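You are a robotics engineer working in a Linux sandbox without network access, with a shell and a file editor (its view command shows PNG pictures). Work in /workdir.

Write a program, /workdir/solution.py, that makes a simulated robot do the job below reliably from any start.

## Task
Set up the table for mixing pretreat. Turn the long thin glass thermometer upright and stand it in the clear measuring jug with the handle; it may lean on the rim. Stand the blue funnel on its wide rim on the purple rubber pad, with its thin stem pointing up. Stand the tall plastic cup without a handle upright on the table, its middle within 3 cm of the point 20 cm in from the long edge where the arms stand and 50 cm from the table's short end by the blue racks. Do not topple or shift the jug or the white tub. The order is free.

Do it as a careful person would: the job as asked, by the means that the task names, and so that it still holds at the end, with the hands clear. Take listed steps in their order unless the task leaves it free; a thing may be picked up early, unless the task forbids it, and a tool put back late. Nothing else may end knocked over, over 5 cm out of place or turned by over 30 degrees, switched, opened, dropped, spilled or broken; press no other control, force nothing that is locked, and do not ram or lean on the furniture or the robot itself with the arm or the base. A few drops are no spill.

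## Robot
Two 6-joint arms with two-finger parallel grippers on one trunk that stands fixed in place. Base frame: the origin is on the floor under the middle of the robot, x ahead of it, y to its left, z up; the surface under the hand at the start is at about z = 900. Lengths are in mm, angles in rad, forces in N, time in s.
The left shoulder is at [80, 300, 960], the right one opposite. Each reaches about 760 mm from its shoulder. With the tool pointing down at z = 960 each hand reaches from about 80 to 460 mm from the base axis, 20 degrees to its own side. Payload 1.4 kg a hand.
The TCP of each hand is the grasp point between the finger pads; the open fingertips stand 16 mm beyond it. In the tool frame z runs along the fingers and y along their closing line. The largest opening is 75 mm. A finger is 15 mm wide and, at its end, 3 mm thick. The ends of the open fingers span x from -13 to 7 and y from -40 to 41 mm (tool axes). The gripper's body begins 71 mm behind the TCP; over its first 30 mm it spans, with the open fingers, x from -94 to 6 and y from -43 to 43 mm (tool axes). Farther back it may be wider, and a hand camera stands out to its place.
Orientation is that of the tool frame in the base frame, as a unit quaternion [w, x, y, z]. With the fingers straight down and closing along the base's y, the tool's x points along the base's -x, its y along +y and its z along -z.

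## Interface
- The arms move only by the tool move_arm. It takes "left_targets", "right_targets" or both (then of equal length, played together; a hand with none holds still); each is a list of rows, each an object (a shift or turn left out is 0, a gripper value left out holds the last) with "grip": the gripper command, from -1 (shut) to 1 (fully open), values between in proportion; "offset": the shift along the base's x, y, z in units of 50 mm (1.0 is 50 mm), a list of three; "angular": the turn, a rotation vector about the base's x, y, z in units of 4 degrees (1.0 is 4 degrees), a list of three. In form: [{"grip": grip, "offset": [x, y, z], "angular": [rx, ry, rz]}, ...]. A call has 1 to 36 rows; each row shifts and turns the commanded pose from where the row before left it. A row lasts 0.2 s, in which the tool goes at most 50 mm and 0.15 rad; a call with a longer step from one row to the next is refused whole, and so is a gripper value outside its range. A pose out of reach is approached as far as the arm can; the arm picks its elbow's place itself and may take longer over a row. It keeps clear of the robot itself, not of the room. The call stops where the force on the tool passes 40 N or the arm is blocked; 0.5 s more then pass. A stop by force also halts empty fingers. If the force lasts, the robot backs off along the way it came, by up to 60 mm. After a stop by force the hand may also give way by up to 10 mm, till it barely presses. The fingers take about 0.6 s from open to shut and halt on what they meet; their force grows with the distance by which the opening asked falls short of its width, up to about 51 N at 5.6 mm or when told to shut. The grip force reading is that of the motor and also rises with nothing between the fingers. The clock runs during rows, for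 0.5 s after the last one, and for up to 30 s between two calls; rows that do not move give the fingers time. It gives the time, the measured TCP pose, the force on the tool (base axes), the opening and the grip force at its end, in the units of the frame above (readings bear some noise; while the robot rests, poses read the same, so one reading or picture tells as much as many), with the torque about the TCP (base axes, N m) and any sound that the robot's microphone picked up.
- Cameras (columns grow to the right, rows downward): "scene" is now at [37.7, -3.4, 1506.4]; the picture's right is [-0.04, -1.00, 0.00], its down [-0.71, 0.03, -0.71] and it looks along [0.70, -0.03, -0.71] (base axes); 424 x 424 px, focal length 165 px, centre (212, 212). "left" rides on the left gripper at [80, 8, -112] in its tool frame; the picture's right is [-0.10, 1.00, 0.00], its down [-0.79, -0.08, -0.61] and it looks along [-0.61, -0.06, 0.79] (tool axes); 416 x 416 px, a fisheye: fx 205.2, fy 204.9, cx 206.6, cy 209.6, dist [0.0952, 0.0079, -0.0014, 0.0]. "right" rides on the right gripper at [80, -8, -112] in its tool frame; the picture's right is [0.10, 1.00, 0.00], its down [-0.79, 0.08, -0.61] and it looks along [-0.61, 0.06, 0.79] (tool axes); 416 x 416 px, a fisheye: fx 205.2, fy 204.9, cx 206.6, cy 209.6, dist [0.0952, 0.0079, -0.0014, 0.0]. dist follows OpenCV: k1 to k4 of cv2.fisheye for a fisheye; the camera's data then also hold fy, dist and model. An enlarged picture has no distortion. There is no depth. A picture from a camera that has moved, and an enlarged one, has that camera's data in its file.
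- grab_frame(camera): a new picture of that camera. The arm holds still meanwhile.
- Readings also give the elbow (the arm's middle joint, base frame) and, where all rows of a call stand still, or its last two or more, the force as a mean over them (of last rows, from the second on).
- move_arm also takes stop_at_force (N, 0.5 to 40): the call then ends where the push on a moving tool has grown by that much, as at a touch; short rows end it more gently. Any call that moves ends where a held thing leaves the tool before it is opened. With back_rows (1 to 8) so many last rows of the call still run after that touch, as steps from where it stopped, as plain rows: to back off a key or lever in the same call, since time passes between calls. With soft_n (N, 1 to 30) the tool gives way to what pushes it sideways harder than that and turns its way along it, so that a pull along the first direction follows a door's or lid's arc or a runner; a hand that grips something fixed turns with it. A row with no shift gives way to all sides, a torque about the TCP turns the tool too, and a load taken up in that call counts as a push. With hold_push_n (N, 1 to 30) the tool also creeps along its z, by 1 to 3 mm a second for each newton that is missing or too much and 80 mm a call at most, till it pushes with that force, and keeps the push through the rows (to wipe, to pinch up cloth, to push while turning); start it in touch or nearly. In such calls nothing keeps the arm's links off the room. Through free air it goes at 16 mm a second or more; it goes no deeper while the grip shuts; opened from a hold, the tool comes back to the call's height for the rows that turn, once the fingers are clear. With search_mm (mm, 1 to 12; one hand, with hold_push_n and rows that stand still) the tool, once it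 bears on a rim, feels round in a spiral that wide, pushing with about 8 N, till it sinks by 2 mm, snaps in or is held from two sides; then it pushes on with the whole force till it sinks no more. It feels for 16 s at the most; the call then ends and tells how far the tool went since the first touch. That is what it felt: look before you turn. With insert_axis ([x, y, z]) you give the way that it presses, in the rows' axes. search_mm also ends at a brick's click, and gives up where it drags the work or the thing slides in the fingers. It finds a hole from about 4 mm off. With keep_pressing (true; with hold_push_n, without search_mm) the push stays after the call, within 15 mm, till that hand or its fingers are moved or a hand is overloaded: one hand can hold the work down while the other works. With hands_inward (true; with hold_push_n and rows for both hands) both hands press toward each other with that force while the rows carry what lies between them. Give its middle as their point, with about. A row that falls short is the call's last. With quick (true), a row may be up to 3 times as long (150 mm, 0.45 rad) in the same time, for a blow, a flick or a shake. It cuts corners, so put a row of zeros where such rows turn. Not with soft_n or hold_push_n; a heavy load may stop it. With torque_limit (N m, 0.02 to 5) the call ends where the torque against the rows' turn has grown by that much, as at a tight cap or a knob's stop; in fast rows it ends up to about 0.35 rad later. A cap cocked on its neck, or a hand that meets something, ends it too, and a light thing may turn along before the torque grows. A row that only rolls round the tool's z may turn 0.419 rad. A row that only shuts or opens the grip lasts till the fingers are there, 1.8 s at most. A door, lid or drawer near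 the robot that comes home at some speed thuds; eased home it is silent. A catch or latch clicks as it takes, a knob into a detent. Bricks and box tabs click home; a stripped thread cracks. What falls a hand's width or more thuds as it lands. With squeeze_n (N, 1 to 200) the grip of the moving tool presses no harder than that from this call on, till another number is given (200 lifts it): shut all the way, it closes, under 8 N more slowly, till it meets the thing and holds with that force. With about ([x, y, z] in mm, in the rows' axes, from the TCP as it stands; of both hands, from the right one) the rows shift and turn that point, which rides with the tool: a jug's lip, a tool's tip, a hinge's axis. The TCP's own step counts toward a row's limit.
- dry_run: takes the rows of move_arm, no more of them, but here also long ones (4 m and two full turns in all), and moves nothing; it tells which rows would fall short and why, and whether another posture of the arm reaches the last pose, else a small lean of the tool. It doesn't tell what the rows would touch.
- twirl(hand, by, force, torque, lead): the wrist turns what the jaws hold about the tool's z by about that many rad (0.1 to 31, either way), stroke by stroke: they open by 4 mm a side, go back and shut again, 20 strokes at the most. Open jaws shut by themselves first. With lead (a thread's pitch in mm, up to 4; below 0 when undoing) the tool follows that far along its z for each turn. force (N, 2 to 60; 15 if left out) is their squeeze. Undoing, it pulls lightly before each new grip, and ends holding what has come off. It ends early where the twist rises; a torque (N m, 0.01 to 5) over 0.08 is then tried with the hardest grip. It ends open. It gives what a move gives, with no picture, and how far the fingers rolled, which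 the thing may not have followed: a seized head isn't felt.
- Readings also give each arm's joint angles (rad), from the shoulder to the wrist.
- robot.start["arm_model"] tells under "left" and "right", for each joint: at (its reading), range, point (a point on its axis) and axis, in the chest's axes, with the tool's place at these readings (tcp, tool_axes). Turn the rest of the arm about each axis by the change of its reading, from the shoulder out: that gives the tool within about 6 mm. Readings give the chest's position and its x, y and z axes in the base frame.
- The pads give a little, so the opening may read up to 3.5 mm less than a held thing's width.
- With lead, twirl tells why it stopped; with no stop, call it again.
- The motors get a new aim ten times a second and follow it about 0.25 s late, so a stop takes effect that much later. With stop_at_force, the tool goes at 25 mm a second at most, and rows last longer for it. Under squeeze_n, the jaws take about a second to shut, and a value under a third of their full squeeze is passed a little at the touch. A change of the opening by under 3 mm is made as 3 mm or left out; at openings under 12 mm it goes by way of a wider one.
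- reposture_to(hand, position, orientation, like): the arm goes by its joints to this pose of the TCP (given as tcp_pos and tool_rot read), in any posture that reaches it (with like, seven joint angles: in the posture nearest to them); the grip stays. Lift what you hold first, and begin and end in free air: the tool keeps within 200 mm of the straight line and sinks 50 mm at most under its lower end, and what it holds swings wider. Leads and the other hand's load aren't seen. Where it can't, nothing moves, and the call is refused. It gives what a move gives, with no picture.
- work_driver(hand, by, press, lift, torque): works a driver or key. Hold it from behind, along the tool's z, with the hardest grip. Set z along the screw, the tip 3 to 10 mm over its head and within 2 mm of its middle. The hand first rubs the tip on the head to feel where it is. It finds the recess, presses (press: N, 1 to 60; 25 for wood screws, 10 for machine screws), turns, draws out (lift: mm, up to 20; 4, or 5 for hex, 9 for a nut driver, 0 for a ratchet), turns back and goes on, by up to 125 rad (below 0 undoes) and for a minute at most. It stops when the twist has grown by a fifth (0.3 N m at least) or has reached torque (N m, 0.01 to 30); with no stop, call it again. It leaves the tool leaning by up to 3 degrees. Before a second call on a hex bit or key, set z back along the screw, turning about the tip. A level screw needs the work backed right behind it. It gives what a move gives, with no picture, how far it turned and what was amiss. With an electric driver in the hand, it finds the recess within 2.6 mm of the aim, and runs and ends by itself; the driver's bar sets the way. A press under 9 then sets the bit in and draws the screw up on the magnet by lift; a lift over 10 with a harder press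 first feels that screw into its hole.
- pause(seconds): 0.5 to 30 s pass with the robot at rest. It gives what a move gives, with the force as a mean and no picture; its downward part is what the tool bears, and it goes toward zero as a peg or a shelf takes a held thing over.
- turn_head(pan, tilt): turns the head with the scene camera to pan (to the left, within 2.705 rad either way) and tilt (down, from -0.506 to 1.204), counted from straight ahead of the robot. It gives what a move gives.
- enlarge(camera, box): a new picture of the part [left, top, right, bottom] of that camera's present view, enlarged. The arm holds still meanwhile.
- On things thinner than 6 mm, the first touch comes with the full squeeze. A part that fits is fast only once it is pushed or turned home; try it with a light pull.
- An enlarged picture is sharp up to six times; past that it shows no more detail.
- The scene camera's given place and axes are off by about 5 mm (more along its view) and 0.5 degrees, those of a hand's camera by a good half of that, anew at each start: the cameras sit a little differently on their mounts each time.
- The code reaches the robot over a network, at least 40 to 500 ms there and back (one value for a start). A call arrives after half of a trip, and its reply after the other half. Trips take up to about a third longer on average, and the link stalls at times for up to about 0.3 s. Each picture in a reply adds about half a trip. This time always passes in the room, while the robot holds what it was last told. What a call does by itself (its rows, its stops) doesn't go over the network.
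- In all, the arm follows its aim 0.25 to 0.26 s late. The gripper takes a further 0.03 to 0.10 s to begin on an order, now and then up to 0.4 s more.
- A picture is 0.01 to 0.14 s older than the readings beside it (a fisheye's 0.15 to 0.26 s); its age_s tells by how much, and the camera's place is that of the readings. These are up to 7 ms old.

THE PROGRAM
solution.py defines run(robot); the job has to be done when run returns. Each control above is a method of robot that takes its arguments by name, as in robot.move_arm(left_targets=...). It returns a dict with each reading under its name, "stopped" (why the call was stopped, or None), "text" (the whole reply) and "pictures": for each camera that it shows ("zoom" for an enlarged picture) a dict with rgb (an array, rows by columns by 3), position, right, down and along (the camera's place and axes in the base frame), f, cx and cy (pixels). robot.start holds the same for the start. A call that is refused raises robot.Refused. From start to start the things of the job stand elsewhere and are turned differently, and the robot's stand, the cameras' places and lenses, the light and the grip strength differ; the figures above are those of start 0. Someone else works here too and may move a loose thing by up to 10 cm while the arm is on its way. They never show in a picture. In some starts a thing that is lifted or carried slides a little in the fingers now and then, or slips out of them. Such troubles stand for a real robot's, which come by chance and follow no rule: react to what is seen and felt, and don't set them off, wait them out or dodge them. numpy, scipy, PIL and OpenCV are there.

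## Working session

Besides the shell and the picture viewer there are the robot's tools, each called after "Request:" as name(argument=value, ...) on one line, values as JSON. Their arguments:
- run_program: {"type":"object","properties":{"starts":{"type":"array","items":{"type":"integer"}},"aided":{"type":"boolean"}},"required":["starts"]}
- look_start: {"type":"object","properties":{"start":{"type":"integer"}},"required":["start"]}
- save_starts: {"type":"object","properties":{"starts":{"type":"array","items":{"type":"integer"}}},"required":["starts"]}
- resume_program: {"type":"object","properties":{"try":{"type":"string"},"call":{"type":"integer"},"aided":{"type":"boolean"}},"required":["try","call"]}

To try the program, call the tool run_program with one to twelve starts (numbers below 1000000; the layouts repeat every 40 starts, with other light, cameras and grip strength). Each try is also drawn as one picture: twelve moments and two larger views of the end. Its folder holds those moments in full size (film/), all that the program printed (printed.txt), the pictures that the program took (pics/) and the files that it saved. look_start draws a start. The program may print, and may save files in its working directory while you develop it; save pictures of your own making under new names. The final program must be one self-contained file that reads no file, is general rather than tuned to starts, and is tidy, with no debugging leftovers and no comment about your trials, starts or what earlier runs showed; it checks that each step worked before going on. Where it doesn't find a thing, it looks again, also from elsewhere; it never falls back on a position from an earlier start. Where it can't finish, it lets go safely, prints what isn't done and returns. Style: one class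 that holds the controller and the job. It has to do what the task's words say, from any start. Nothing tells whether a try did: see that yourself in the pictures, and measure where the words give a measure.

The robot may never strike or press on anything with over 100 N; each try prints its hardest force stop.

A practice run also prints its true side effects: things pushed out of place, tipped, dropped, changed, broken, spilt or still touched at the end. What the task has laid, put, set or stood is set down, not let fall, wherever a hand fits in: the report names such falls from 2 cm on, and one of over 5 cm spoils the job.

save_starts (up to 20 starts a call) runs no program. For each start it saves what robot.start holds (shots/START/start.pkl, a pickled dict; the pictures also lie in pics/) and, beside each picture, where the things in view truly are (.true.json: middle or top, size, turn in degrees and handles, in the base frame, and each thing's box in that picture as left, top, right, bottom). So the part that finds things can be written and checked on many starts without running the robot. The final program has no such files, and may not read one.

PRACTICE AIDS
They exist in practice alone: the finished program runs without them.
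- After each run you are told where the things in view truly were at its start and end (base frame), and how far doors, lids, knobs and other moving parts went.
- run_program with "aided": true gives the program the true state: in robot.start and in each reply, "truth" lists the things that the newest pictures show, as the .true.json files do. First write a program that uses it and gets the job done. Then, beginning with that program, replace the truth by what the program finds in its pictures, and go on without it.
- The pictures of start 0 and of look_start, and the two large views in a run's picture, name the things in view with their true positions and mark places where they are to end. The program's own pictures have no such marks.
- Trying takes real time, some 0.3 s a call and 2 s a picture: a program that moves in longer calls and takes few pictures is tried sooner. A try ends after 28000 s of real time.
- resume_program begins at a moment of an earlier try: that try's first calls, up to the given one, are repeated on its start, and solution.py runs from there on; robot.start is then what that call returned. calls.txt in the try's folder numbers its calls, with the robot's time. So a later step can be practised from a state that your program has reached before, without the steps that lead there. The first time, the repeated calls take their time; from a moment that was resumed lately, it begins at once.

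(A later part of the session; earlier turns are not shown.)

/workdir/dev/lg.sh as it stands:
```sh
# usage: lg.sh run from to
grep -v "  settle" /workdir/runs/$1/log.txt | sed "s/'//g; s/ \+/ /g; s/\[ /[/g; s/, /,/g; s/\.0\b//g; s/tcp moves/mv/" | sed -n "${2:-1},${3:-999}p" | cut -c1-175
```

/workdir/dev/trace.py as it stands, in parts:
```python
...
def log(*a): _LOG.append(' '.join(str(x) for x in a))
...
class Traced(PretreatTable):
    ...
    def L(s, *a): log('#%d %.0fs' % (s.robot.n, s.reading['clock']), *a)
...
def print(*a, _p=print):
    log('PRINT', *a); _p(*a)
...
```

Request:
run_program(starts=[0,1,2,3,4,5,6,7,8,9,10,11], aided=true)

```text
start 0: the program ran to its end; ended at 220 s after 109 calls; force stops 0; side effects: none; picture: runs/027_start0/film.png
truly, at the start (base frame, mm): lab thermometer middle [449.0, -94.0, 905.0], turned -45.0 degrees; measuring jug middle [621.0, -336.0, 972.0], turned -3.0 degrees; funnel middle [686.0, -15.0, 962.0], turned -116.0 degrees; rubber pad middle [500.0, 301.0, 906.0], turned 146.0 degrees; plastic cup middle [677.0, 376.0, 970.0], turned -126.0 degrees; white table far end top [680.0, -20.0, 900.0], turned 0.0 degrees; white ink tub middle [963.0, 170.0, 954.0], turned -148.0 degrees; sleeve hoop middle [427.0, -604.0, 989.0], turned -16.0 degrees; sleeve hoop middle [443.0, -610.0, 974.0], turned 0.0 degrees; bar clamp middle [322.0, -804.0, 791.0], turned 0.0 degrees; sleeve platen middle [473.0, -809.0, 941.0], turned 0.0 degrees
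truly, at the end (base frame, mm): lab thermometer middle [562.0, -333.0, 1023.0], turned 177.0 degrees; measuring jug middle [621.0, -336.0, 972.0], turned -3.0 degrees; funnel middle [504.0, 286.0, 974.0], turned -76.0 degrees; rubber pad middle [500.0, 301.0, 906.0], turned 146.0 degrees; plastic cup middle [506.0, 0.0, 970.0], turned -168.0 degrees; white table far end top [680.0, -20.0, 900.0], turned 0.0 degrees; white ink tub middle [963.0, 170.0, 954.0], turned -148.0 degrees; sleeve hoop middle [427.0, -604.0, 989.0], turned -16.0 degrees; bar clamp middle [322.0, -804.0, 791.0], turned 0.0 degrees; sleeve hoop middle [443.0, -610.0, 974.0], turned 0.0 degrees
truly, parts that move: second cuff lock turns from 0 (shut) to 100 (open) degrees: -1 at the start, -1 to -1 on the way, -1 at the end
The table is set.

start 1: the program ran to its end; ended at 207 s after 114 calls; force stops 0; side effects: none; picture: runs/027_start1/film.png
truly, at the start (base frame, mm): lab thermometer middle [433.0, -57.0, 905.0], turned -91.0 degrees; measuring jug middle [575.0, -323.0, 972.0], turned -55.0 degrees; funnel middle [743.0, 10.0, 962.0], turned 103.0 degrees; rubber pad middle [491.0, 287.0, 906.0], turned -82.0 degrees; plastic cup middle [678.0, 287.0, 970.0], turned 92.0 degrees; white table far end top [780.0, -120.0, 900.0], turned 0.0 degrees; white ink tub middle [951.0, 19.0, 954.0], turned 156.0 degrees
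truly, at the end (base frame, mm): lab thermometer middle [529.0, -313.0, 1028.0], turned -179.0 degrees; measuring jug middle [575.0, -323.0, 972.0], turned -55.0 degrees; funnel middle [485.0, 290.0, 974.0], turned 130.0 degrees; rubber pad middle [491.0, 287.0, 906.0], turned -82.0 degrees; plastic cup middle [598.0, -106.0, 970.0], turned 56.0 degrees; white table far end top [780.0, -120.0, 900.0], turned 0.0 degrees; white ink tub middle [951.0, 19.0, 954.0], turned 156.0 degrees
The table is set.

start 2: the program ran to its end; ended at 451 s after 230 calls; force stops 0; side effects: none; picture: runs/027_start2/film.png
truly, at the start (base frame, mm): lab thermometer middle [666.0, -251.0, 905.0], turned 178.0 degrees; measuring jug middle [452.0, -507.0, 972.0], turned -53.0 degrees; funnel middle [681.0, -100.0, 962.0], turned 97.0 degrees; rubber pad middle [541.0, 85.0, 906.0], turned 104.0 degrees; plastic cup middle [815.0, 185.0, 970.0], turned 56.0 degrees; white table far end top [680.0, -220.0, 900.0], turned 0.0 degrees; white ink tub middle [920.0, -127.0, 954.0], turned 86.0 degrees; sleeve hoop middle [427.0, -804.0, 989.0], turned -16.0 degrees; sleeve hoop middle [443.0, -810.0, 974.0], turned 0.0 degrees
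truly, at the end (base frame, mm): lab thermometer middle [391.0, -496.0, 1051.0], turned -180.0 degrees; measuring jug middle [452.0, -507.0, 972.0], turned -53.0 degrees; funnel middle [534.0, 97.0, 974.0], turned 122.0 degrees; rubber pad middle [541.0, 85.0, 906.0], turned 104.0 degrees; plastic cup middle [503.0, -204.0, 970.0], turned -3.0 degrees; white table far end top [680.0, -220.0, 900.0], turned 0.0 degrees; white ink tub middle [920.0, -127.0, 954.0], turned 86.0 degrees
The table is set.

start 3: the program ran to its end; ended at 217 s after 116 calls; force stops 0; side effects: none; picture: runs/027_start3/film.png
truly, at the start (base frame, mm): lab thermometer middle [425.0, 23.0, 905.0], turned 78.0 degrees; measuring jug middle [374.0, -219.0, 972.0], turned 7.0 degrees; funnel middle [583.0, 103.0, 962.0], turned 93.0 degrees; rubber pad middle [425.0, 329.0, 906.0], turned -111.0 degrees; plastic cup middle [669.0, 311.0, 970.0], turned -103.0 degrees; white table far end top [680.0, 80.0, 900.0], turned 0.0 degrees; white ink tub middle [803.0, 178.0, 954.0], turned 50.0 degrees; sleeve hoop middle [427.0, -504.0, 989.0], turned -16.0 degrees; sleeve hoop middle [443.0, -510.0, 974.0], turned 0.0 degrees; bar clamp middle [322.0, -704.0, 791.0], turned 0.0 degrees; sleeve platen middle [473.0, -709.0, 941.0], turned 0.0 degrees; clamp jaw middle [259.0, -704.0, 774.0], slid to 0.5 (shut 0.0, open -105.0)
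truly, at the end (base frame, mm): lab thermometer middle [333.0, -194.0, 1028.0], turned 128.0 degrees; measuring jug middle [374.0, -219.0, 972.0], turned 7.0 degrees; funnel middle [417.0, 333.0, 974.0], turned 118.0 degrees; rubber pad middle [425.0, 329.0, 906.0], turned -111.0 degrees; plastic cup middle [504.0, 93.0, 970.0], turned -105.0 degrees; white table far end top [680.0, 80.0, 900.0], turned 0.0 degrees; white ink tub middle [803.0, 178.0, 954.0], turned 50.0 degrees; bar clamp middle [322.0, -704.0, 791.0], turned 0.0 degrees; sleeve hoop middle [427.0, -504.0, 989.0], turned -16.0 degrees; sleeve hoop middle [443.0, -510.0, 974.0], turned 0.0 degrees
truly, parts that move: clamp jaw slides from 0 (shut) to -105 (open) mm: 0.5 at the start, 0.5 to 0.5 on the way, 0.5 at the end
The table is set.

start 4: the program ran to its end; ended at 189 s after 112 calls; force stops 0; side effects: none; picture: runs/027_start4/film.png
truly, at the start (base frame, mm): lab thermometer middle [401.0, 24.0, 905.0], turned -41.0 degrees; measuring jug middle [418.0, -301.0, 972.0], turned 174.0 degrees; funnel middle [724.0, 66.0, 962.0], turned -31.0 degrees; rubber pad middle [550.0, 225.0, 906.0], turned -104.0 degrees; plastic cup middle [717.0, 353.0, 970.0], turned -21.0 degrees; white table far end top [680.0, -20.0, 900.0], turned 0.0 degrees; white ink tub middle [800.0, 221.0, 954.0], turned 170.0 degrees; sleeve hoop middle [427.0, -604.0, 989.0], turned -16.0 degrees; sleeve hoop middle [443.0, -610.0, 974.0], turned 0.0 degrees; bar clamp middle [322.0, -804.0, 791.0], turned 0.0 degrees; sleeve platen middle [473.0, -809.0, 941.0], turned 0.0 degrees
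truly, at the end (base frame, mm): lab thermometer middle [399.0, -319.0, 1028.0], turned -160.0 degrees; measuring jug middle [418.0, -301.0, 972.0], turned 174.0 degrees; funnel middle [556.0, 216.0, 974.0], turned -25.0 degrees; rubber pad middle [550.0, 225.0, 906.0], turned -104.0 degrees; plastic cup middle [503.0, -4.0, 970.0], turned -46.0 degrees; white table far end top [680.0, -20.0, 900.0], turned 0.0 degrees; white ink tub middle [800.0, 221.0, 954.0], turned 170.0 degrees; sleeve hoop middle [427.0, -604.0, 989.0], turned -16.0 degrees; bar clamp middle [322.0, -804.0, 791.0], turned 0.0 degrees; sleeve hoop middle [443.0, -610.0, 974.0], turned 0.0 degrees
The table is set.

start 5: the program ran to its end; ended at 269 s after 136 calls; force stops 0; side effects: none; picture: runs/027_start5/film.png
truly, at the start (base frame, mm): lab thermometer middle [418.0, -108.0, 905.0], turned 126.0 degrees; measuring jug middle [482.0, -472.0, 972.0], turned -61.0 degrees; funnel middle [616.0, -36.0, 962.0], turned 59.0 degrees; rubber pad middle [471.0, 150.0, 906.0], turned -93.0 degrees; plastic cup middle [651.0, 136.0, 970.0], turned -76.0 degrees; white table far end top [730.0, -270.0, 900.0], turned 0.0 degrees; white ink tub middle [823.0, 131.0, 954.0], turned -24.0 degrees
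truly, at the end (base frame, mm): lab thermometer middle [442.0, -435.0, 1029.0], turned 159.0 degrees; measuring jug middle [482.0, -472.0, 972.0], turned -61.0 degrees; funnel middle [472.0, 157.0, 974.0], turned 69.0 degrees; rubber pad middle [471.0, 150.0, 906.0], turned -93.0 degrees; plastic cup middle [567.0, -246.0, 970.0], turned -126.0 degrees; white ink tub middle [823.0, 131.0, 954.0], turned -24.0 degrees
The table is set.

start 6: the program ran to its end; ended at 314 s after 180 calls; force stops 0; side effects: none; picture: runs/027_start6/film.png
truly, at the start (base frame, mm): lab thermometer middle [596.0, -27.0, 905.0], turned 74.0 degrees; measuring jug middle [588.0, -383.0, 972.0], turned 30.0 degrees; funnel middle [749.0, -37.0, 962.0], turned -91.0 degrees; rubber pad middle [523.0, 258.0, 906.0], turned -151.0 degrees; plastic cup middle [692.0, 328.0, 970.0], turned -132.0 degrees; white table far end top [830.0, -70.0, 900.0], turned 0.0 degrees; white ink tub middle [991.0, 206.0, 954.0], turned 52.0 degrees; sleeve hoop middle [577.0, -654.0, 989.0], turned -16.0 degrees; sleeve hoop middle [593.0, -660.0, 974.0], turned 0.0 degrees
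truly, at the end (base frame, mm): lab thermometer middle [536.0, -392.0, 1028.0], turned 179.0 degrees; measuring jug middle [587.0, -383.0, 972.0], turned 30.0 degrees; funnel middle [527.0, 262.0, 974.0], turned -57.0 degrees; rubber pad middle [523.0, 258.0, 906.0], turned -151.0 degrees; plastic cup middle [652.0, -50.0, 970.0], turned -152.0 degrees; white table far end top [830.0, -70.0, 900.0], turned 0.0 degrees; white ink tub middle [991.0, 206.0, 954.0], turned 52.0 degrees
Moving the rod: the right hand does not see the rod where it was
The table is set.

start 7: the program ran to its end; ended at 288 s after 161 calls; force stops 0; side effects: none; picture: runs/027_start7/film.png
truly, at the start (base frame, mm): lab thermometer middle [446.0, 36.0, 905.0], turned 100.0 degrees; measuring jug middle [455.0, -291.0, 972.0], turned 15.0 degrees; funnel middle [656.0, -71.0, 962.0], turned 132.0 degrees; rubber pad middle [453.0, 295.0, 906.0], turned -178.0 degrees; plastic cup middle [612.0, 260.0, 970.0], turned -65.0 degrees; white table far end top [730.0, 30.0, 900.0], turned 0.0 degrees; white ink tub middle [846.0, 202.0, 954.0], turned -139.0 degrees; sleeve hoop middle [477.0, -554.0, 989.0], turned -16.0 degrees; sleeve hoop middle [493.0, -560.0, 974.0], turned 0.0 degrees; bar clamp middle [372.0, -754.0, 791.0], turned 0.0 degrees; clamp jaw middle [309.0, -754.0, 774.0], slid to 0.5 (shut 0.0, open -105.0); clamp trigger middle [237.0, -754.0, 691.0], turned to -0.0 degrees (shut 0.0, open 24.0); sleeve platen middle [523.0, -759.0, 941.0], turned 0.0 degrees
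truly, at the end (base frame, mm): lab thermometer middle [398.0, -309.0, 1024.0], turned -175.0 degrees; measuring jug middle [455.0, -291.0, 972.0], turned 15.0 degrees; funnel middle [439.0, 292.0, 974.0], turned 165.0 degrees; rubber pad middle [453.0, 295.0, 906.0], turned -179.0 degrees; plastic cup middle [547.0, 50.0, 970.0], turned -97.0 degrees; white table far end top [730.0, 30.0, 900.0], turned 0.0 degrees; white ink tub middle [846.0, 202.0, 954.0], turned -139.0 degrees; bar clamp middle [372.0, -754.0, 791.0], turned 0.0 degrees; sleeve hoop middle [477.0, -554.0, 989.0], turned -16.0 degrees
truly, parts that move: clamp jaw slides from 0 (shut) to -105 (open) mm: 0.5 at the start, 0.5 to 0.5 on the way, 0.5 at the end; clamp trigger turns from 0 (shut) to 24 (open) degrees: -0 at the start, -0 to -0 on the way, -0 at the end
Moving the rod: the right arm stopped: stopped in row 7 (right hand): the held thing left the tool; the commanded pose is now the measured one
The table is set.

start 8: the program ran to its end; ended at 225 s after 131 calls; force stops 0; side effects: purple pad was pushed out of place; picture: runs/027_start8/film.png
truly, at the start (base frame, mm): lab thermometer middle [436.0, 44.0, 905.0], turned -96.0 degrees; measuring jug middle [476.0, -279.0, 972.0], turned 24.0 degrees; funnel middle [592.0, 67.0, 962.0], turned -132.0 degrees; rubber pad middle [468.0, 299.0, 906.0], turned -88.0 degrees; plastic cup middle [691.0, 306.0, 970.0], turned -5.0 degrees; white table far end top [680.0, -20.0, 900.0], turned 0.0 degrees; white ink tub middle [826.0, 200.0, 954.0], turned 177.0 degrees; sleeve hoop middle [427.0, -604.0, 989.0], turned -16.0 degrees; sleeve hoop middle [443.0, -610.0, 974.0], turned 0.0 degrees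; bar clamp middle [322.0, -804.0, 791.0], turned 0.0 degrees; sleeve platen middle [473.0, -809.0, 941.0], turned 0.0 degrees
truly, at the end (base frame, mm): lab thermometer middle [423.0, -246.0, 1052.0], turned 133.0 degrees; measuring jug middle [473.0, -279.0, 972.0], turned 20.0 degrees; funnel middle [437.0, 361.0, 974.0], turned -114.0 degrees; rubber pad middle [434.0, 373.0, 906.0], turned -67.0 degrees; plastic cup middle [505.0, -1.0, 970.0], turned -42.0 degrees; white table far end top [680.0, -20.0, 900.0], turned 0.0 degrees; white ink tub middle [826.0, 200.0, 954.0], turned 177.0 degrees; sleeve hoop middle [427.0, -604.0, 989.0], turned -16.0 degrees; bar clamp middle [322.0, -804.0, 791.0], turned 0.0 degrees; sleeve hoop middle [443.0, -610.0, 974.0], turned 0.0 degrees
Moving the funnel: the left arm stopped: stopped in row 19 (left hand): the held thing left the tool; the commanded pose is now the measured one
The table is set.

start 9: the program ran to its end; ended at 283 s after 153 calls; force stops 0; side effects: none; picture: runs/027_start9/film.png
truly, at the start (base frame, mm): lab thermometer middle [470.0, 1.0, 905.0], turned -102.0 degrees; measuring jug middle [481.0, -322.0, 972.0], turned -30.0 degrees; funnel middle [599.0, 7.0, 962.0], turned 96.0 degrees; rubber pad middle [501.0, 227.0, 906.0], turned 18.0 degrees; plastic cup middle [715.0, 173.0, 970.0], turned -13.0 degrees; white table far end top [730.0, -170.0, 900.0], turned 0.0 degrees; white ink tub middle [933.0, 44.0, 954.0], turned 141.0 degrees
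truly, at the end (base frame, mm): lab thermometer middle [429.0, -288.0, 1026.0], turned 166.0 degrees; measuring jug middle [481.0, -322.0, 972.0], turned -30.0 degrees; funnel middle [499.0, 230.0, 974.0], turned 122.0 degrees; rubber pad middle [501.0, 227.0, 906.0], turned 18.0 degrees; plastic cup middle [555.0, -151.0, 970.0], turned -53.0 degrees; white table far end top [730.0, -170.0, 900.0], turned 0.0 degrees; white ink tub middle [933.0, 44.0, 954.0], turned 141.0 degrees
Moving the rod: the right hand does not see the rod where it was
The table is set.

start 10: the program ran to its end; ended at 243 s after 121 calls; force stops 0; side effects: none; picture: runs/027_start10/film.png
truly, at the start (base frame, mm): lab thermometer middle [523.0, -5.0, 905.0], turned -102.0 degrees; measuring jug middle [549.0, -348.0, 972.0], turned 50.0 degrees; funnel middle [680.0, 41.0, 962.0], turned -13.0 degrees; rubber pad middle [542.0, 270.0, 906.0], turned 46.0 degrees; plastic cup middle [697.0, 187.0, 970.0], turned -107.0 degrees; white table far end top [830.0, -70.0, 900.0], turned 0.0 degrees; white ink tub middle [955.0, 176.0, 954.0], turned 102.0 degrees
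truly, at the end (base frame, mm): lab thermometer middle [503.0, -348.0, 1028.0], turned 170.0 degrees; measuring jug middle [549.0, -348.0, 972.0], turned 50.0 degrees; funnel middle [553.0, 268.0, 974.0], turned 8.0 degrees; rubber pad middle [542.0, 270.0, 906.0], turned 46.0 degrees; plastic cup middle [648.0, -57.0, 970.0], turned -138.0 degrees; white ink tub middle [955.0, 176.0, 954.0], turned 102.0 degrees
The table is set.

start 11: the program ran to its end; ended at 261 s after 141 calls; force stops 0; side effects: none; picture: runs/027_start11/film.png
truly, at the start (base frame, mm): lab thermometer middle [431.0, 5.0, 905.0], turned 88.0 degrees; measuring jug middle [377.0, -337.0, 972.0], turned 18.0 degrees; funnel middle [597.0, -20.0, 962.0], turned 96.0 degrees; rubber pad middle [397.0, 258.0, 906.0], turned 79.0 degrees; plastic cup middle [643.0, 285.0, 970.0], turned -94.0 degrees; white table far end top [680.0, -20.0, 900.0], turned 0.0 degrees; white ink tub middle [687.0, 140.0, 954.0], turned 62.0 degrees; sleeve hoop middle [427.0, -604.0, 989.0], turned -16.0 degrees; sleeve hoop middle [443.0, -610.0, 974.0], turned 0.0 degrees; bar clamp middle [322.0, -804.0, 791.0], turned 0.0 degrees; sleeve platen middle [473.0, -809.0, 941.0], turned 0.0 degrees; lid middle [687.0, 140.0, 1006.0], turned 62.0 degrees
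truly, at the end (base frame, mm): lab thermometer middle [320.0, -354.0, 1024.0], turned -156.0 degrees; measuring jug middle [377.0, -337.0, 972.0], turned 18.0 degrees; funnel middle [386.0, 261.0, 974.0], turned 123.0 degrees; rubber pad middle [397.0, 258.0, 906.0], turned 79.0 degrees; plastic cup middle [502.0, -16.0, 970.0], turned -132.0 degrees; white ink tub middle [687.0, 140.0, 954.0], turned 62.0 degrees; sleeve hoop middle [427.0, -604.0, 989.0], turned -16.0 degrees; bar clamp middle [322.0, -804.0, 791.0], turned 0.0 degrees; sleeve hoop middle [443.0, -610.0, 974.0], turned 0.0 degrees
The table is set.
```

```bash
cd /workdir && sh dev/lg.sh 027_start8 | cut -c1-230; python3 dev/sm.py runs/027_*
```

```text
#13 21s gauge left [-0.1 3.2 -4.1 4.1 -2.1 0.1] [96. 98. 84.]
#17 30s gauge right [-0.3 0.4 -0.6 0.7 -1.4 2.5] [53. 75. 76.]
#22 36s SURVEY {pad: [463,300,912,-3,100,0],rod: [448,197,905,-10,-99,0],funnel: [596,77,900],cup: [688,309,900],jug: [459,-282,900],tub: [824,203,900]} []
#22 36s MAKE funnel left cost 0.7 tilt 32 [-1.7 0. 107.1] to [463.2 299.9 912. ]
#25 49s sight [0. 3.1 -3.8 4.1 -2.2 -0. ] [1.5 -3.2] [91. 0. 73.] mv [-0.4 1.4 -1.4] TRUE [592,67,962] y-132 t0 z[900,1025]
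#27 52s sight [0. 3.1 -3.9 4.1 -2.2 -0. ] [-0.8 -0.2] [88. 0. 76.] mv [0. -0. 0.6] TRUE [592,67,962] y-132 t0 z[900,1025]
#30 58s shut w 16 19.5
#33 61s held [0 -3 -1 -1 0 85] True foot [582.8 76.7 930. ] tilt 0 w 16 TRUE [578,68,993] y-132 t0 z[930,1056]
#35 64s held [4 0 -9 0 -4 29] [5 -2 -26 -33 -5 82] True foot [517.6 271.5 939.8] tilt 35 w 14.3 TRUE [481,265,983] y-111 t35 z[895,1072]
PRINT Moving the funnel: the left arm stopped: stopped in row 19 (left hand): the held thing left the tool; the commanded pose is now the measured one
#36 70s RECOVER stopped in row 19 (left hand): the held thing left the tool; the commanded pose is now the measured one []
#44 79s SURVEY {pad: [430,374,912,-37,93,0],rod: [448,197,905,-10,-99,0],funnel: [533,250,900],cup: [688,309,900],jug: [459,-282,900],tub: [824,203,900]} []
#44 79s MAKE funnel left cost 0.9 tilt 22 [-1.9 0. 106.7] to [430.2 374.3 912. ]
#47 88s sight [0.1 2. -1.4 2.7 -2.2 -0.3] [-2.5 -1.6] [91. 96. 74.] mv [-6. 1.7 -8.2] TRUE [530,238,962] y-129 t0 z[900,1025]
#49 91s sight [0.1 2. -1.5 2.7 -2.1 -0.3] [-0.3 0.2] [86. 94. 77.] mv [0.4 -0.1 0.8] TRUE [530,238,962] y-129 t0 z[900,1025]
#53 98s shut w 16.3 19.7
#55 99s held [0 -3 -1 -1 0 86] True foot [518.3 246.8 925.8] tilt 0 w 16.3 TRUE [516,235,988] y-129 t1 z[924,1051]
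#57 102s held [-1 0 0 0 0 87] True foot [418. 366.9 940.1] tilt 1 w 16.3 TRUE [421,352,999] y-114 t0 z[936,1062]
#61 109s touch True [429. 377. 1018.5] err [2.3 0.1 1.3] calls 2
#69 118s SURVEY {pad: [429,374,912,-37,93,0],rod: [448,197,905,-10,-99,0],funnel: [438,374,912],cup: [688,309,900],jug: [459,-282,900],tub: [823,203,900]} [funnel]
#69 118s MAKE rod left cost 4.1 tilt 73 [226.6 -1.8 12.5] to [458.8 -281.9 900. 0. 0. 1. ]
#72 128s sight [-0.1 2.9 -3.8 3.6 -2.2 -0. ] [-0.8 0.1] [] [55.] mv [0.7 -0.1 0.9] TRUE [436,44,905] y-96 t0 z[900,911]
#74 130s sight [-0.1 3.2 -4.1 4. -2.2 0.2] [0.2 -3.2] [yellow] [52.] mv [-0. 0.3 -0.9] TRUE [436,44,905] y-96 t0 z[900,911]
#77 135s touch True [422.4 -31.2 917.5] err [0.9 1.7 0.6] calls 2
#78 135s sight [-0. 3.3 -4.2 4.1 -2.2 -0.5] [-0.3 0.1] [yellow] [60.] mv [-0.4 0.1 0.1] TRUE [436,44,905] y-96 t0 z[900,911]
#79 139s shut w 9.9 26.4
#83 149s jug at [458.8 -281.8] [-0. 0.2] TRUE [476,-279,972] y24 t0 z[900,1045]
#84 149s rod [-0.9 1.1 0.9] [0.6 -1. ] 2 end-jug [3.8 8.5 188.6] way [-10.7 7.2] mid [446.6 -262.5 1237.3] TRUE [447,-263,1240
#86 150s rod [-0.2 0.6 0.4] [-0. 0.1] 2 end-jug [2.2 2.9 191.6] way [-10.2 9.8] mid [445.7 -264.2 1240.1] TRUE [446,-265,1243
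#88 154s rod [-2.3 2.2 3.6] [0.1 -0. ] 2 end-jug [-7.2 13.4 44. ] way [-10. 9.8] mid [436.5 -253.6 1092.5] TRUE [436,-254,1098
#95 167s touch True [407.9 -235.7 1133.7] err [-1. 2.1 -13. ] calls 5
#105 180s SURVEY {pad: [429,374,912,-37,93,0],funnel: [438,374,912],cup: [688,309,900],jug: [455,-281,900],tub: [823,203,900],rod: [455,-281,900,-23,21,95]} [funnel,rod]
#105 180s MAKE cup left cost 0.2 tilt 32 [-1.8 47. 137. ] to [496. 1.7 900. ]
#108 188s sight [0.1 3.2 -4.6 4.7 -1.6 -0. ] [-0.7 -0.3] [75. 97. 67.] mv [-1.2 0. 2.3] TRUE [691,306,970] y-5 t0 z[900,1040]
#110 191s sight [0.1 3. -4.4 4.6 -1.5 0.1] [3.1 0.7] [58. 96. 43.] mv [-0.6 -0.1 0.8] TRUE [691,306,970] y-5 t0 z[900,1040]
#113 196s shut w 6.1 33.3
#116 199s held [-3 -1 3 -2 1 46] [-7 0 6 -8 1 48] True foot [679.1 312.1 933.1] tilt 3 w 6.1 TRUE [677,305,1000] y-9 t1 z[929,1072]
#118 204s held [1 0 0 -4 0 60] [-4 1 0 -3 -1 63] True foot [497.9 7.5 928.2] tilt 5 w 5.8 TRUE [489,15,989] y-42 t3 z[916,1063]
#122 213s touch True [515.9 44.5 1033.6] err [6. -3.8 5.4] calls 3
#131 223s SURVEY {pad: [429,374,912,-37,93,0],funnel: [438,374,912],cup: [501,2,900],jug: [455,-281,900],tub: [823,203,900],rod: [455,-281,900,-23,21,95]} [cup,funnel,rod]
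PRINT The table is set.
027_start0 gl(-0.4 0.7 -0.6 0.3 -1. 1.9|98 84 78) gr(0.2 1.8 -2.2 1.1 1.1 -0.8|97 84 90) 
  cup l t32: s80/0 s71/1 w5.4 h+5,t3/0 h+7,t4/1 T3/3 
  funnel l t14: s91/1 s85/0 w15.6 h+2,t1/0 h+3,t1/0 T2/2 
  rod r t82: s57/1 s56/0 T1/2 s52/0 w10.2 r2(6,-1,-4) r2(6,-1,-3) r2(7,-1,-5) T-13/5
027_start1 gl(-0.3 -1.5 2. 0. -1.5 0.6|95 98 94) gr(0.2 1.4 -1.2 3.2 1.2 1.|96 83 96) 
  cup l t26: s76/4 s71/1 w5.2 h+8,t1/0 h+3,t1/0 T4/2 
  funnel l t8: s92/7 s84/1 w15.5 h+3,t1/0 h-1,t2/1 T-2/3 
  rod r t90: s54/1 s51/0 T-3/3 s50/1 w9.9 r2(-9,0,3) r2(-9,0,3) T-4/3
027_start10 gl(-0. -2.9 3.4 -3.7 -0.4 0.4|96 99 88) gr(-0.3 2.8 -3. 3.4 -0.7 4.9|97 74 68) 
  funnel l t22: s92/5 s87/3 w16.0 h+1,t1/0 h-5,t1/0 T-6/3 
  cup l t22: s80/6 s75/1 w5.6 h+2,t1/1 h+3,t1/1 T4/2 
  rod r t77: s72/2 s72/0 s73/0 T-3/3 s71/0 w9.6 r2(2,4,-1) r2(1,5,-1) r2(0,6,-0) T-7/4
027_start11 gl(-0.1 -4.7 5.4 -5.4 -0.2 0.5|96 98 87) gr(0. -1.7 1.9 -3.6 -0.1 1.3|98 77 97) 
  funnel l t32: s90/11 s88/2 w16.0 h+5,t1/0 h-14,t2/0 T-16/5 
  rod l t75: s64/1 s64/0 T8/2 s55/1 w9.9 T2/2 
  cup l t40: s80/10 s69/3 w4.3 h-1,t0/1 h-2,t1/1 T-3/3 
  rod r t77: s70/4 s65/0 T1/2 s67/0 w9.9 r2(6,2,-5) r2(6,2,-4) r2(6,2,-6) T-11/4
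027_start2 gl(-0.1 -0.9 0.9 0.3 -0. 5.2|97 98 93) gr(0.1 -2. 1.9 -1.5 -0.1 0.9|96 80 83) 
  SW cup l-1 D762: s71/6 s62/1 
  SW cup l1 D757: s64/5 s65/1 
  SW cup l-1 D751: s70/6 s61/0 
  SW cup l1 D740: s63/5 s64/2 
  SW cup l-1 D727: s68/5 s66/0 
  SW cup l1 D707: s67/4 s62/2 
  funnel r t32: s89/7 s90/1 w16.2 h+4,t0/1 h+4,t0/1 T3/2 
  rod r t62: s74/5 s76/1 T-1/2 s69/2 w9.6 T-1/3 
  cup l t26: s71/5 s72/1 s75/1 w4.6 h+0,t2/2 h+6,t3/2 T4/2 
  rod r t90: s61/1 s58/1 T-0/2 s69/0 w9.9 r1(1,6,1) r2(-1,3,0) T-6/3
027_start3 gl(0.2 -3.1 2.6 -1.6 0.2 4.4|98 96 84) gr(0. -0.5 0.3 -1.1 -0.2 -1.5|98 74 87) 
  funnel l t32: s91/7 s87/2 w14.0 h+4,t1/1 h-7,t0/0 T-5/3 
  rod l t77: s69/1 s66/0 T9/2 s65/0 w10.1 r1(6,9,3) r1(8,10,3) r2(3,-2,-2) r2(3,1,-3) T-11/5 
  cup l t32: s74/11 s78/1 s77/1 w5.4 h+5,t3/1 h-1,t2/1 T-4/3
027_start4 gl(0.3 -0.4 -0.2 1.2 -0.3 -2.|98 98 87) gr(0.1 1.6 -1.9 3.1 -0.1 -3.2|97 81 88) 
  funnel l t22: s92/10 s89/4 s87/2 w15.4 h+2,t1/0 h+4,t1/1 T2/2 
  rod r t82: s61/2 s61/0 T3/2 s46/0 w10.1 r2(-2,-0,-1) r2(-1,0,-1) r2(-3,1,0) T-5/3 
  cup l t26: s73/7 s79/0 w5.3 h+14,t4/5 h+12,t8/8 T1/3
027_start5 gl(0.7 -0.4 0.6 -1. 1.4 -0.1|97 91 91) gr(0.3 -3. 3.3 -2.2 1.3 -0.|88 57 92) 
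  funnel l t32: s90/6 s88/0 w16.1 h+2,t0/1 h+2,t0/0 T0/2 
  cup l t32: s81/2 s74/0 w5.2 h+2,t1/1 h+5,t1/1 T4/2 
  cup r t40: s75/6 s82/1 w4.8 h+1,t1/0 h-2,t1/1 T-2/3 
  rod r t90: s61/2 s59/0 T5/2 s30/1 w10.2 r1(4,-0,-4) r1(3,-0,-3) r1(2,0,-5) T-11/4
027_start6 gl(0.3 0.6 -1.1 3.4 -1.4 -3.4|93 90 77) gr(0.3 -3. 3.7 -2. 1.3 -0.2|94 86 75) 
  rod r t61: s76/6 s1/0 !the right hand does not see the rod where it was 
  rod r t49: s83/7 s88/2 T5/2 s90/0 w9.8 T-3/3 
  funnel r t8: s88/10 s79/1 w15.9 h+5,t2/1 h+6,t2/1 T6/2 
  rod l t62: s69/4 s78/0 T-1/3 s83/2 w9.6 T-0/2 
  rod r t75: s75/3 s71/0 T12/1 s70/1 w10.0 r2(-3,0,1) r2(-3,0,1) r2(-4,-0,-1) T-5/3 
  cup l t26: s80/7 s70/1 w5.2 h+0,t2/1 h+2,t2/4 T-1/2
027_start7 gl(0.3 -1.5 1.1 -1.7 -0.6 -0.7|93 98 92) gr(-0.1 1.8 -2.2 1.7 -0.3 1.3|97 76 75) 
  funnel l t14: s90/14 s87/2 w15.7 h+2,t1/0 h-0,t1/1 T-1/2 
  cup l t40: s79/5 s82/1 w4.6 h+0,t1/1 h+0,t1/0 T1/2 
  rod l t75: s71/1 s64/0 T3/2 s73/0 w9.7 T2/2 
  rod r t77: s66/1 s59/0 T-4/3 s60/0 w10.0 !the held thing left the tool; the commanded pose is now the  
  rod r t77: s60/1 s62/0 T-2/3 s53/0 w10.0 r2(6,3,-3) r2(6,3,-3) r2(4,3,-1) T-8/4
027_start8 gl(-0.1 3.2 -4.1 4.1 -2.1 0.1|96 98 84) gr(-0.3 0.4 -0.6 0.7 -1.4 2.5|53 75 76) 
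  funnel l t32: s91/2 s88/1 w16.0 h+0,t0/0 h+45,t35/35 !the held thing left the tool; the commanded pose is now the  
  funnel l t22: s91/10 s86/1 w16.3 h+2,t0/1 h+4,t1/0 T1/2 
  rod l t73: s55/1 s52/1 T1/2 s60/0 w9.9 r2(-0,0,-3) r2(-0,1,-3) r2(0,0,-6) T-13/5 
  cup l t32: s75/3 s58/1 w6.1 h+4,t3/1 h+12,t5/3 T5/3
027_start9 gl(0.3 3.2 -4.1 4. -1.6 -1.4|94 95 87) gr(0.2 2.7 -3. 3. 1.3 -0.4|93 78 96) 
  funnel l t32: s92/3 s89/1 w15.8 h+0,t0/0 h+12,t0/1 T9/2 
  rod r t75: s61/1 s63/0 T-5/3 s50/1 w9.7 T-1/2 
  rod r t77: s65/2 s1/0 !the right hand does not see the rod where it was 
  rod r t75: s63/2 s62/0 T-1/3 s60/0 w10.1 r2(6,0,-2) r2(6,-0,-2) r2(2,2,-0) T-5/3 
  cup l t26: s79/1 s67/2 w5.8 h+4,t2/1 h+2,t1/2 T1/2
```

View /workdir/runs/027_start8/film.png

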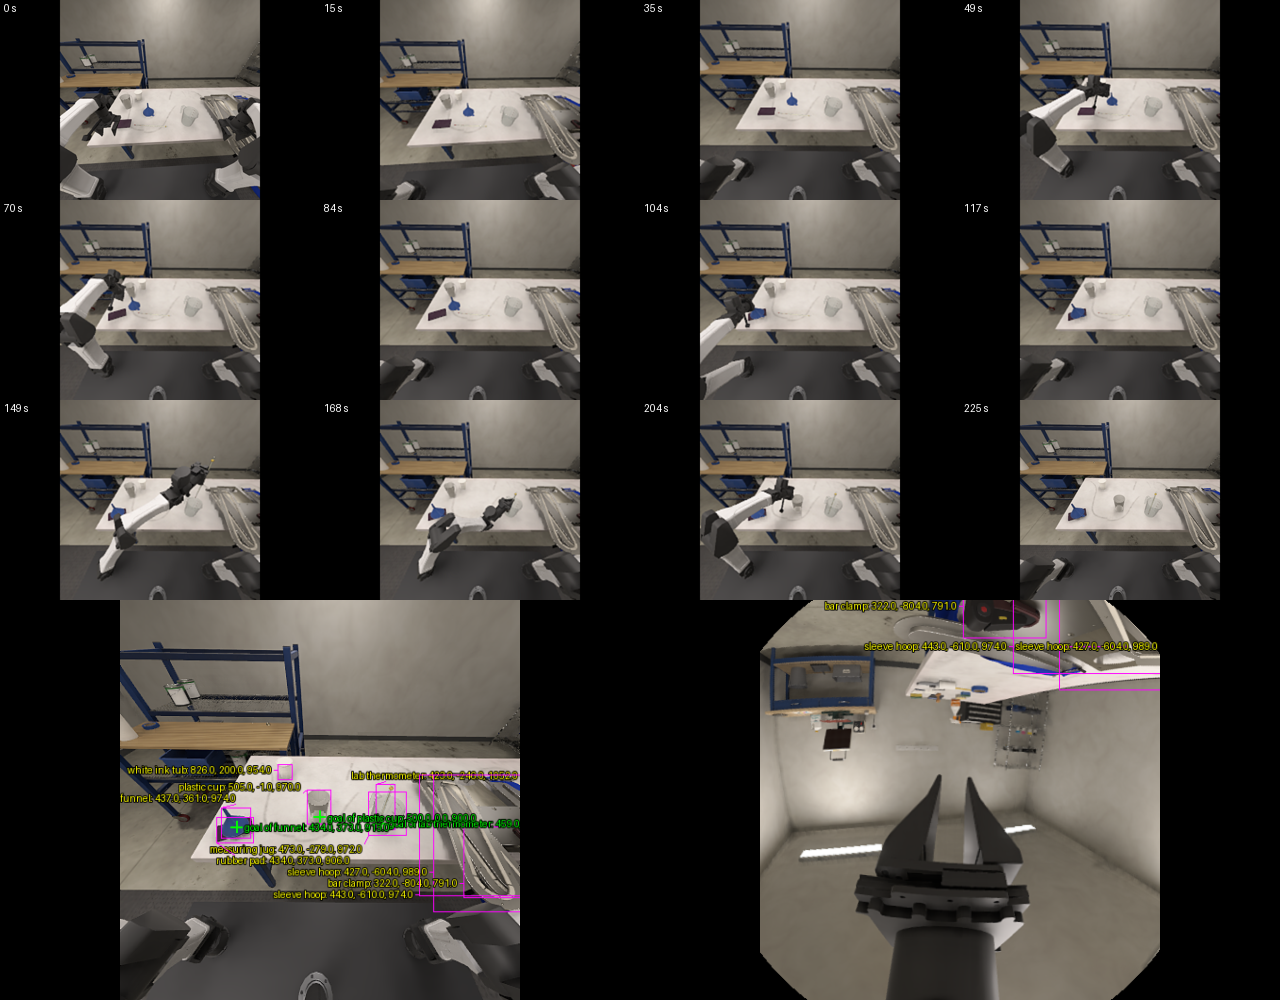

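```bash
cd /workdir && grep -n "CARRY_LIFT" src/*.py dev/*.py | head; cat dev/pl.sh; cat dev/t13.py; cat dev/sub.py
```

```text
src/a_head.py:56:CARRY_LIFT = 30.0
src/e_plan.py:57:        return at, self.approach(name, hand, at), self.drawn_back(hand, at, CARRY_LIFT, 12)
src/h_job.py:95:        self.settle(hand, self.drawn_back(hand, transfer['from'] @ transfer['grip'], CARRY_LIFT, 12), 5.0, 2)
dev/job.py:56:CARRY_LIFT = 30.0
dev/job.py:716:        return at, self.approach(name, hand, at), self.drawn_back(hand, at, CARRY_LIFT, 12)
dev/job.py:1368:        self.settle(hand, self.drawn_back(hand, transfer['from'] @ transfer['grip'], CARRY_LIFT, 12), 5.0, 2)
dev/job_old.py:51:CARRY_LIFT = 30.0
dev/job_old.py:699:        return at, self.approach(name, hand, at), self.drawn_back(hand, at, CARRY_LIFT, 12)
dev/job_old.py:1252:        self.settle(hand, self.drawn_back(hand, transfer['from'] @ transfer['grip'], CARRY_LIFT, 12), 5.0, 2)
export OMP_NUM_THREADS=1 OPENBLAS_NUM_THREADS=1; (python3 dev/t13.py $(seq 0 2 39) > /tmp/a.txt 2>&1 &  python3 dev/t13.py $(seq 1 2 39) > /tmp/b.txt 2>&1; wait); cat /tmp/a.txt /tmp/b.txt | sort -n
import sys,glob,pickle,time,json,collections,numpy as np
np.set_printoptions(precision=1,suppress=True,linewidth=200)
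exec(''.join(open('src/'+f).read() for f in ('a_head.py','b_optics.py','c_find.py','d_kin.py','e_plan.py')))
def make(s):
    T={}
    for c in ('scene','left','right'):
        for t in json.load(open(f'shots/{s}/pics/000_{c}.true.json'))['things']: T.setdefault(t['name'],t)
    J=PretreatTable.__new__(PretreatTable); J.play={h:np.zeros(6) for h in SIDE}; J.inward=np.array([1.,0,0]); J.last_seen={}
    far=T.get('white table far end'); J.corner=(np.array(far.get('top',far.get('centre')))+[-380,520,0]) if far else np.array([300,500,900.])
    way=lambda n:J.heading(np.radians(T[n]['yaw']))
    def c(n,back=0,z=900): p=np.array(T[n]['centre'])-back*way(n); p[2]=z; return p
    J.scene={'cup':c('plastic cup'),'funnel':c('funnel',10),'jug':c('measuring jug',15),'tub':c('white ink tub'),'pad':(c('rubber pad',0,912),way('rubber pad')),'rod':(c('lab thermometer',150,905),way('lab thermometer'))}
    J.grips={};J.grip_costs={}
    for n in ('cup','funnel','rod'):
        J.grips[n],J.grip_costs[n]=map(np.array,zip(*getattr(J,n+'_grips')()))
    J.mistrust={(n,h):np.zeros(len(J.grips[n])) for n in J.grips for h in SIDE}
    return J
def sim(s):
    J=make(s); names=('cup','funnel','rod'); t0=time.time(); o=[]
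    for k in range(7):
        if not names: break
        while w:=J.next_sweep([n for n in names if n in FAR]):
            n,h=w['name'],w['hand']; P=w['poses']; v=(P[3]-P[2])[:2,3]; u=J.unit(P[0][:2,2]); lat=np.array([-u[1],u[0]])*w['side']; L=v@lat
            J.scene[n]=J.scene[n]+np.append(L*lat-0.33*L*u,0); o.append('%s%+d %.0f'%(n[0].upper(),w['side'],np.hypot(*(J.scene[n]-J.mount(h))[:2])))
        m=J.next_transfer(names)
        if m is None: o.append('STUCK '+','.join(names)); break
        n,h=m['name'],m['hand']; G=m['grip']; dest=J.destination(n,J.scene); final=dest is not None and np.allclose(np.hstack(dest),np.hstack(m['place'])); jug=final and n=='rod'
        A=J.key_poses(n,h,m['from'],G,False); B=J.key_poses(n,h,m['to'],G,jug); home=HOME*[SIDE[h],1,1,1,1,1]
        b=J.body_balls(n); load=np.c_[J.apply(np.linalg.inv(G),b[:,:3]),b[:,3]]; cyl=J.obstacles(J.scene,n)
        p1=J.free_path(h,home,J.joints_for(h,A[1]),J.obstacles(J.scene),OPENING[n])
        p2=J.free_path(h,J.joints_for(h,A[2]),J.joints_for(h,B[2]),cyl,10,load) if jug else J.level_path(h,A[2],B[2],cyl,load)
        J.scene[n]=m['place']; p3=J.free_path(h,J.joints_for(h,B[1]),home,J.obstacles(J.scene),OPENING[n])
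        lift='X' if p2 is None else int(J.tool_pose(h,p2)[:,2,3].max()-A[0][2,3])
        o.append('%s%s:%s t%d c%.0f up%s%s'%(n[0],'' if final else '*',h[0],np.degrees(np.arcsin(-G[2,2])),m['cost'],lift,'' if p1 is not None and p3 is not None else ' NOPATH%d%d'%(p1 is None,p3 is None)))
        if final: names=tuple(x for x in names if x!=n)
    print(s,' | '.join(o),'%.0fs'%(time.time()-t0),flush=True)
if __name__=='__main__':
    for s in (map(int,sys.argv[1:]) if len(sys.argv)>1 else range(40)): sim(s)
def sub(p,a,b):
    p='/workdir/'+p; s=open(p).read(); assert s.count(a)==1,(p,a,s.count(a)); open(p,'w').write(s.replace(a,b))
def method(p,name,new):
    p='/workdir/'+p; s=open(p).read(); import re
    m=re.search(r'^(    @staticmethod\n)?    def %s\(.*?(?=^    def |^    @|^    # ---|^def |\Z)'%name,s,re.S|re.M); assert m,name
    open(p,'w').write(s[:m.start()]+(new.strip('\n')+'\n\n' if new else '')+s[m.end():])
```

```bash
cd /workdir && cat > dev/t28.py <<'E'
import glob,pickle,re,sys,numpy as np
np.set_printoptions(precision=0,suppress=True)
for d in sorted(glob.glob('runs/0*')):
    try: L=open(d+'/log.txt').read().split('\n')
    except: continue
    for i,l in enumerate(L):
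        if l.startswith('PRINT') and ('left the tool' in l or 'not in the hand' in l or 'left the hand' in l):
            n=re.match(r'#(\d+)',L[i+1]); 
            if not n: continue
            c=open(d+'/calls.txt').read().split('\n')
            print(d[5:],l[6:70],'|',L[i-1][:60],'|',[x[:150] for x in c if x.startswith(n.group(1)+' ') or x.startswith(n.group(1)+':')][:1])
E
python3 dev/t28.py; sed -n 30,38p runs/027_start8/calls.txt | cut -c1-250
```

```text
014_start0 Moving the rod: the right arm stopped: stopped in row 5 (right h | #69 140s     settle [ 479.4 -137.   938.4] err [ 1.2 -1.5 -2 | ['70 141.7 s move_arm']
015_start5 Moving the cup: the cup is not in the hand | #52 99s   held [  6.6   3.5 -28.2] [-8.8 -7.2] [50.2] False  | ['52 99.6 s grab_frame']
015_start5 Moving the cup: the cup is not in the hand | #79 148s   held [  2.    4.3 -20.6] [-13.1  -5.5] [49.] Fals | ['79 148.7 s grab_frame']
017_start7 Moving the rod: the left arm stopped: stopped in row 14 (left ha | #80 146s     settle [420.9 148.6 947.6] err [-2.2 -0.4 -4. ] | ['81 149.8 s move_arm']
017_start9 Moving the rod: the right arm stopped: stopped in row 6 (right h | #70 143s   shut w 10.1 23.8 | ['71 146.3 s move_arm']
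026_start15 Moving the funnel: the right arm stopped: stopped in row 1 (righ | #63 133s     settle [ 765.3 -119.7 1016. ] err [-0.6 -0.1  0 | ['64 137.1 s move_arm']
026_start15 Moving the rod: the right arm stopped: stopped in row 6 (right h | #129 272s   shut w 9.7 31.2 | ['130 274.3 s move_arm']
026_start15 Moving the cup: the cup is not in the hand | #177 359s   held [ 12   4 -24  -1   0  79] False foot [727.7 | ['177 359.0 s grab_frame']
026_start16 Moving the rod: the right arm stopped: stopped in row 5 (right h | #165 342s     settle [496.3 -76.8 947.6] err [-1.  -0.7 -4.3 | ['166 344.6 s move_arm']
026_start17 Moving the funnel: the left arm stopped: stopped in row 7 (left  | #48 109s   held [ 3 -5  1 -2 -1 81] True foot [692.7 -95.7 9 | ['49 112.1 s move_arm']
027_start7 Moving the rod: the right arm stopped: stopped in row 7 (right h | #113 204s     settle [429.3 -40.6 947.6] err [0.1 0.2 2.7] c | ['114 206.0 s move_arm']
027_start8 Moving the funnel: the left arm stopped: stopped in row 19 (left | #35 64s   held [ 4  0 -9  0 -4 29] [  5  -2 -26 -33  -5  82] | ['36 70.2 s move_arm']
30 58.3 s move_arm
31 59.9 s move_arm
32 60.6 s move_arm
33 60.7 s grab_frame
34 64.2 s move_arm
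35 64.3 s grab_frame
36 70.2 s move_arm
37 71.0 s move_arm
38 72.4 s move_arm
```

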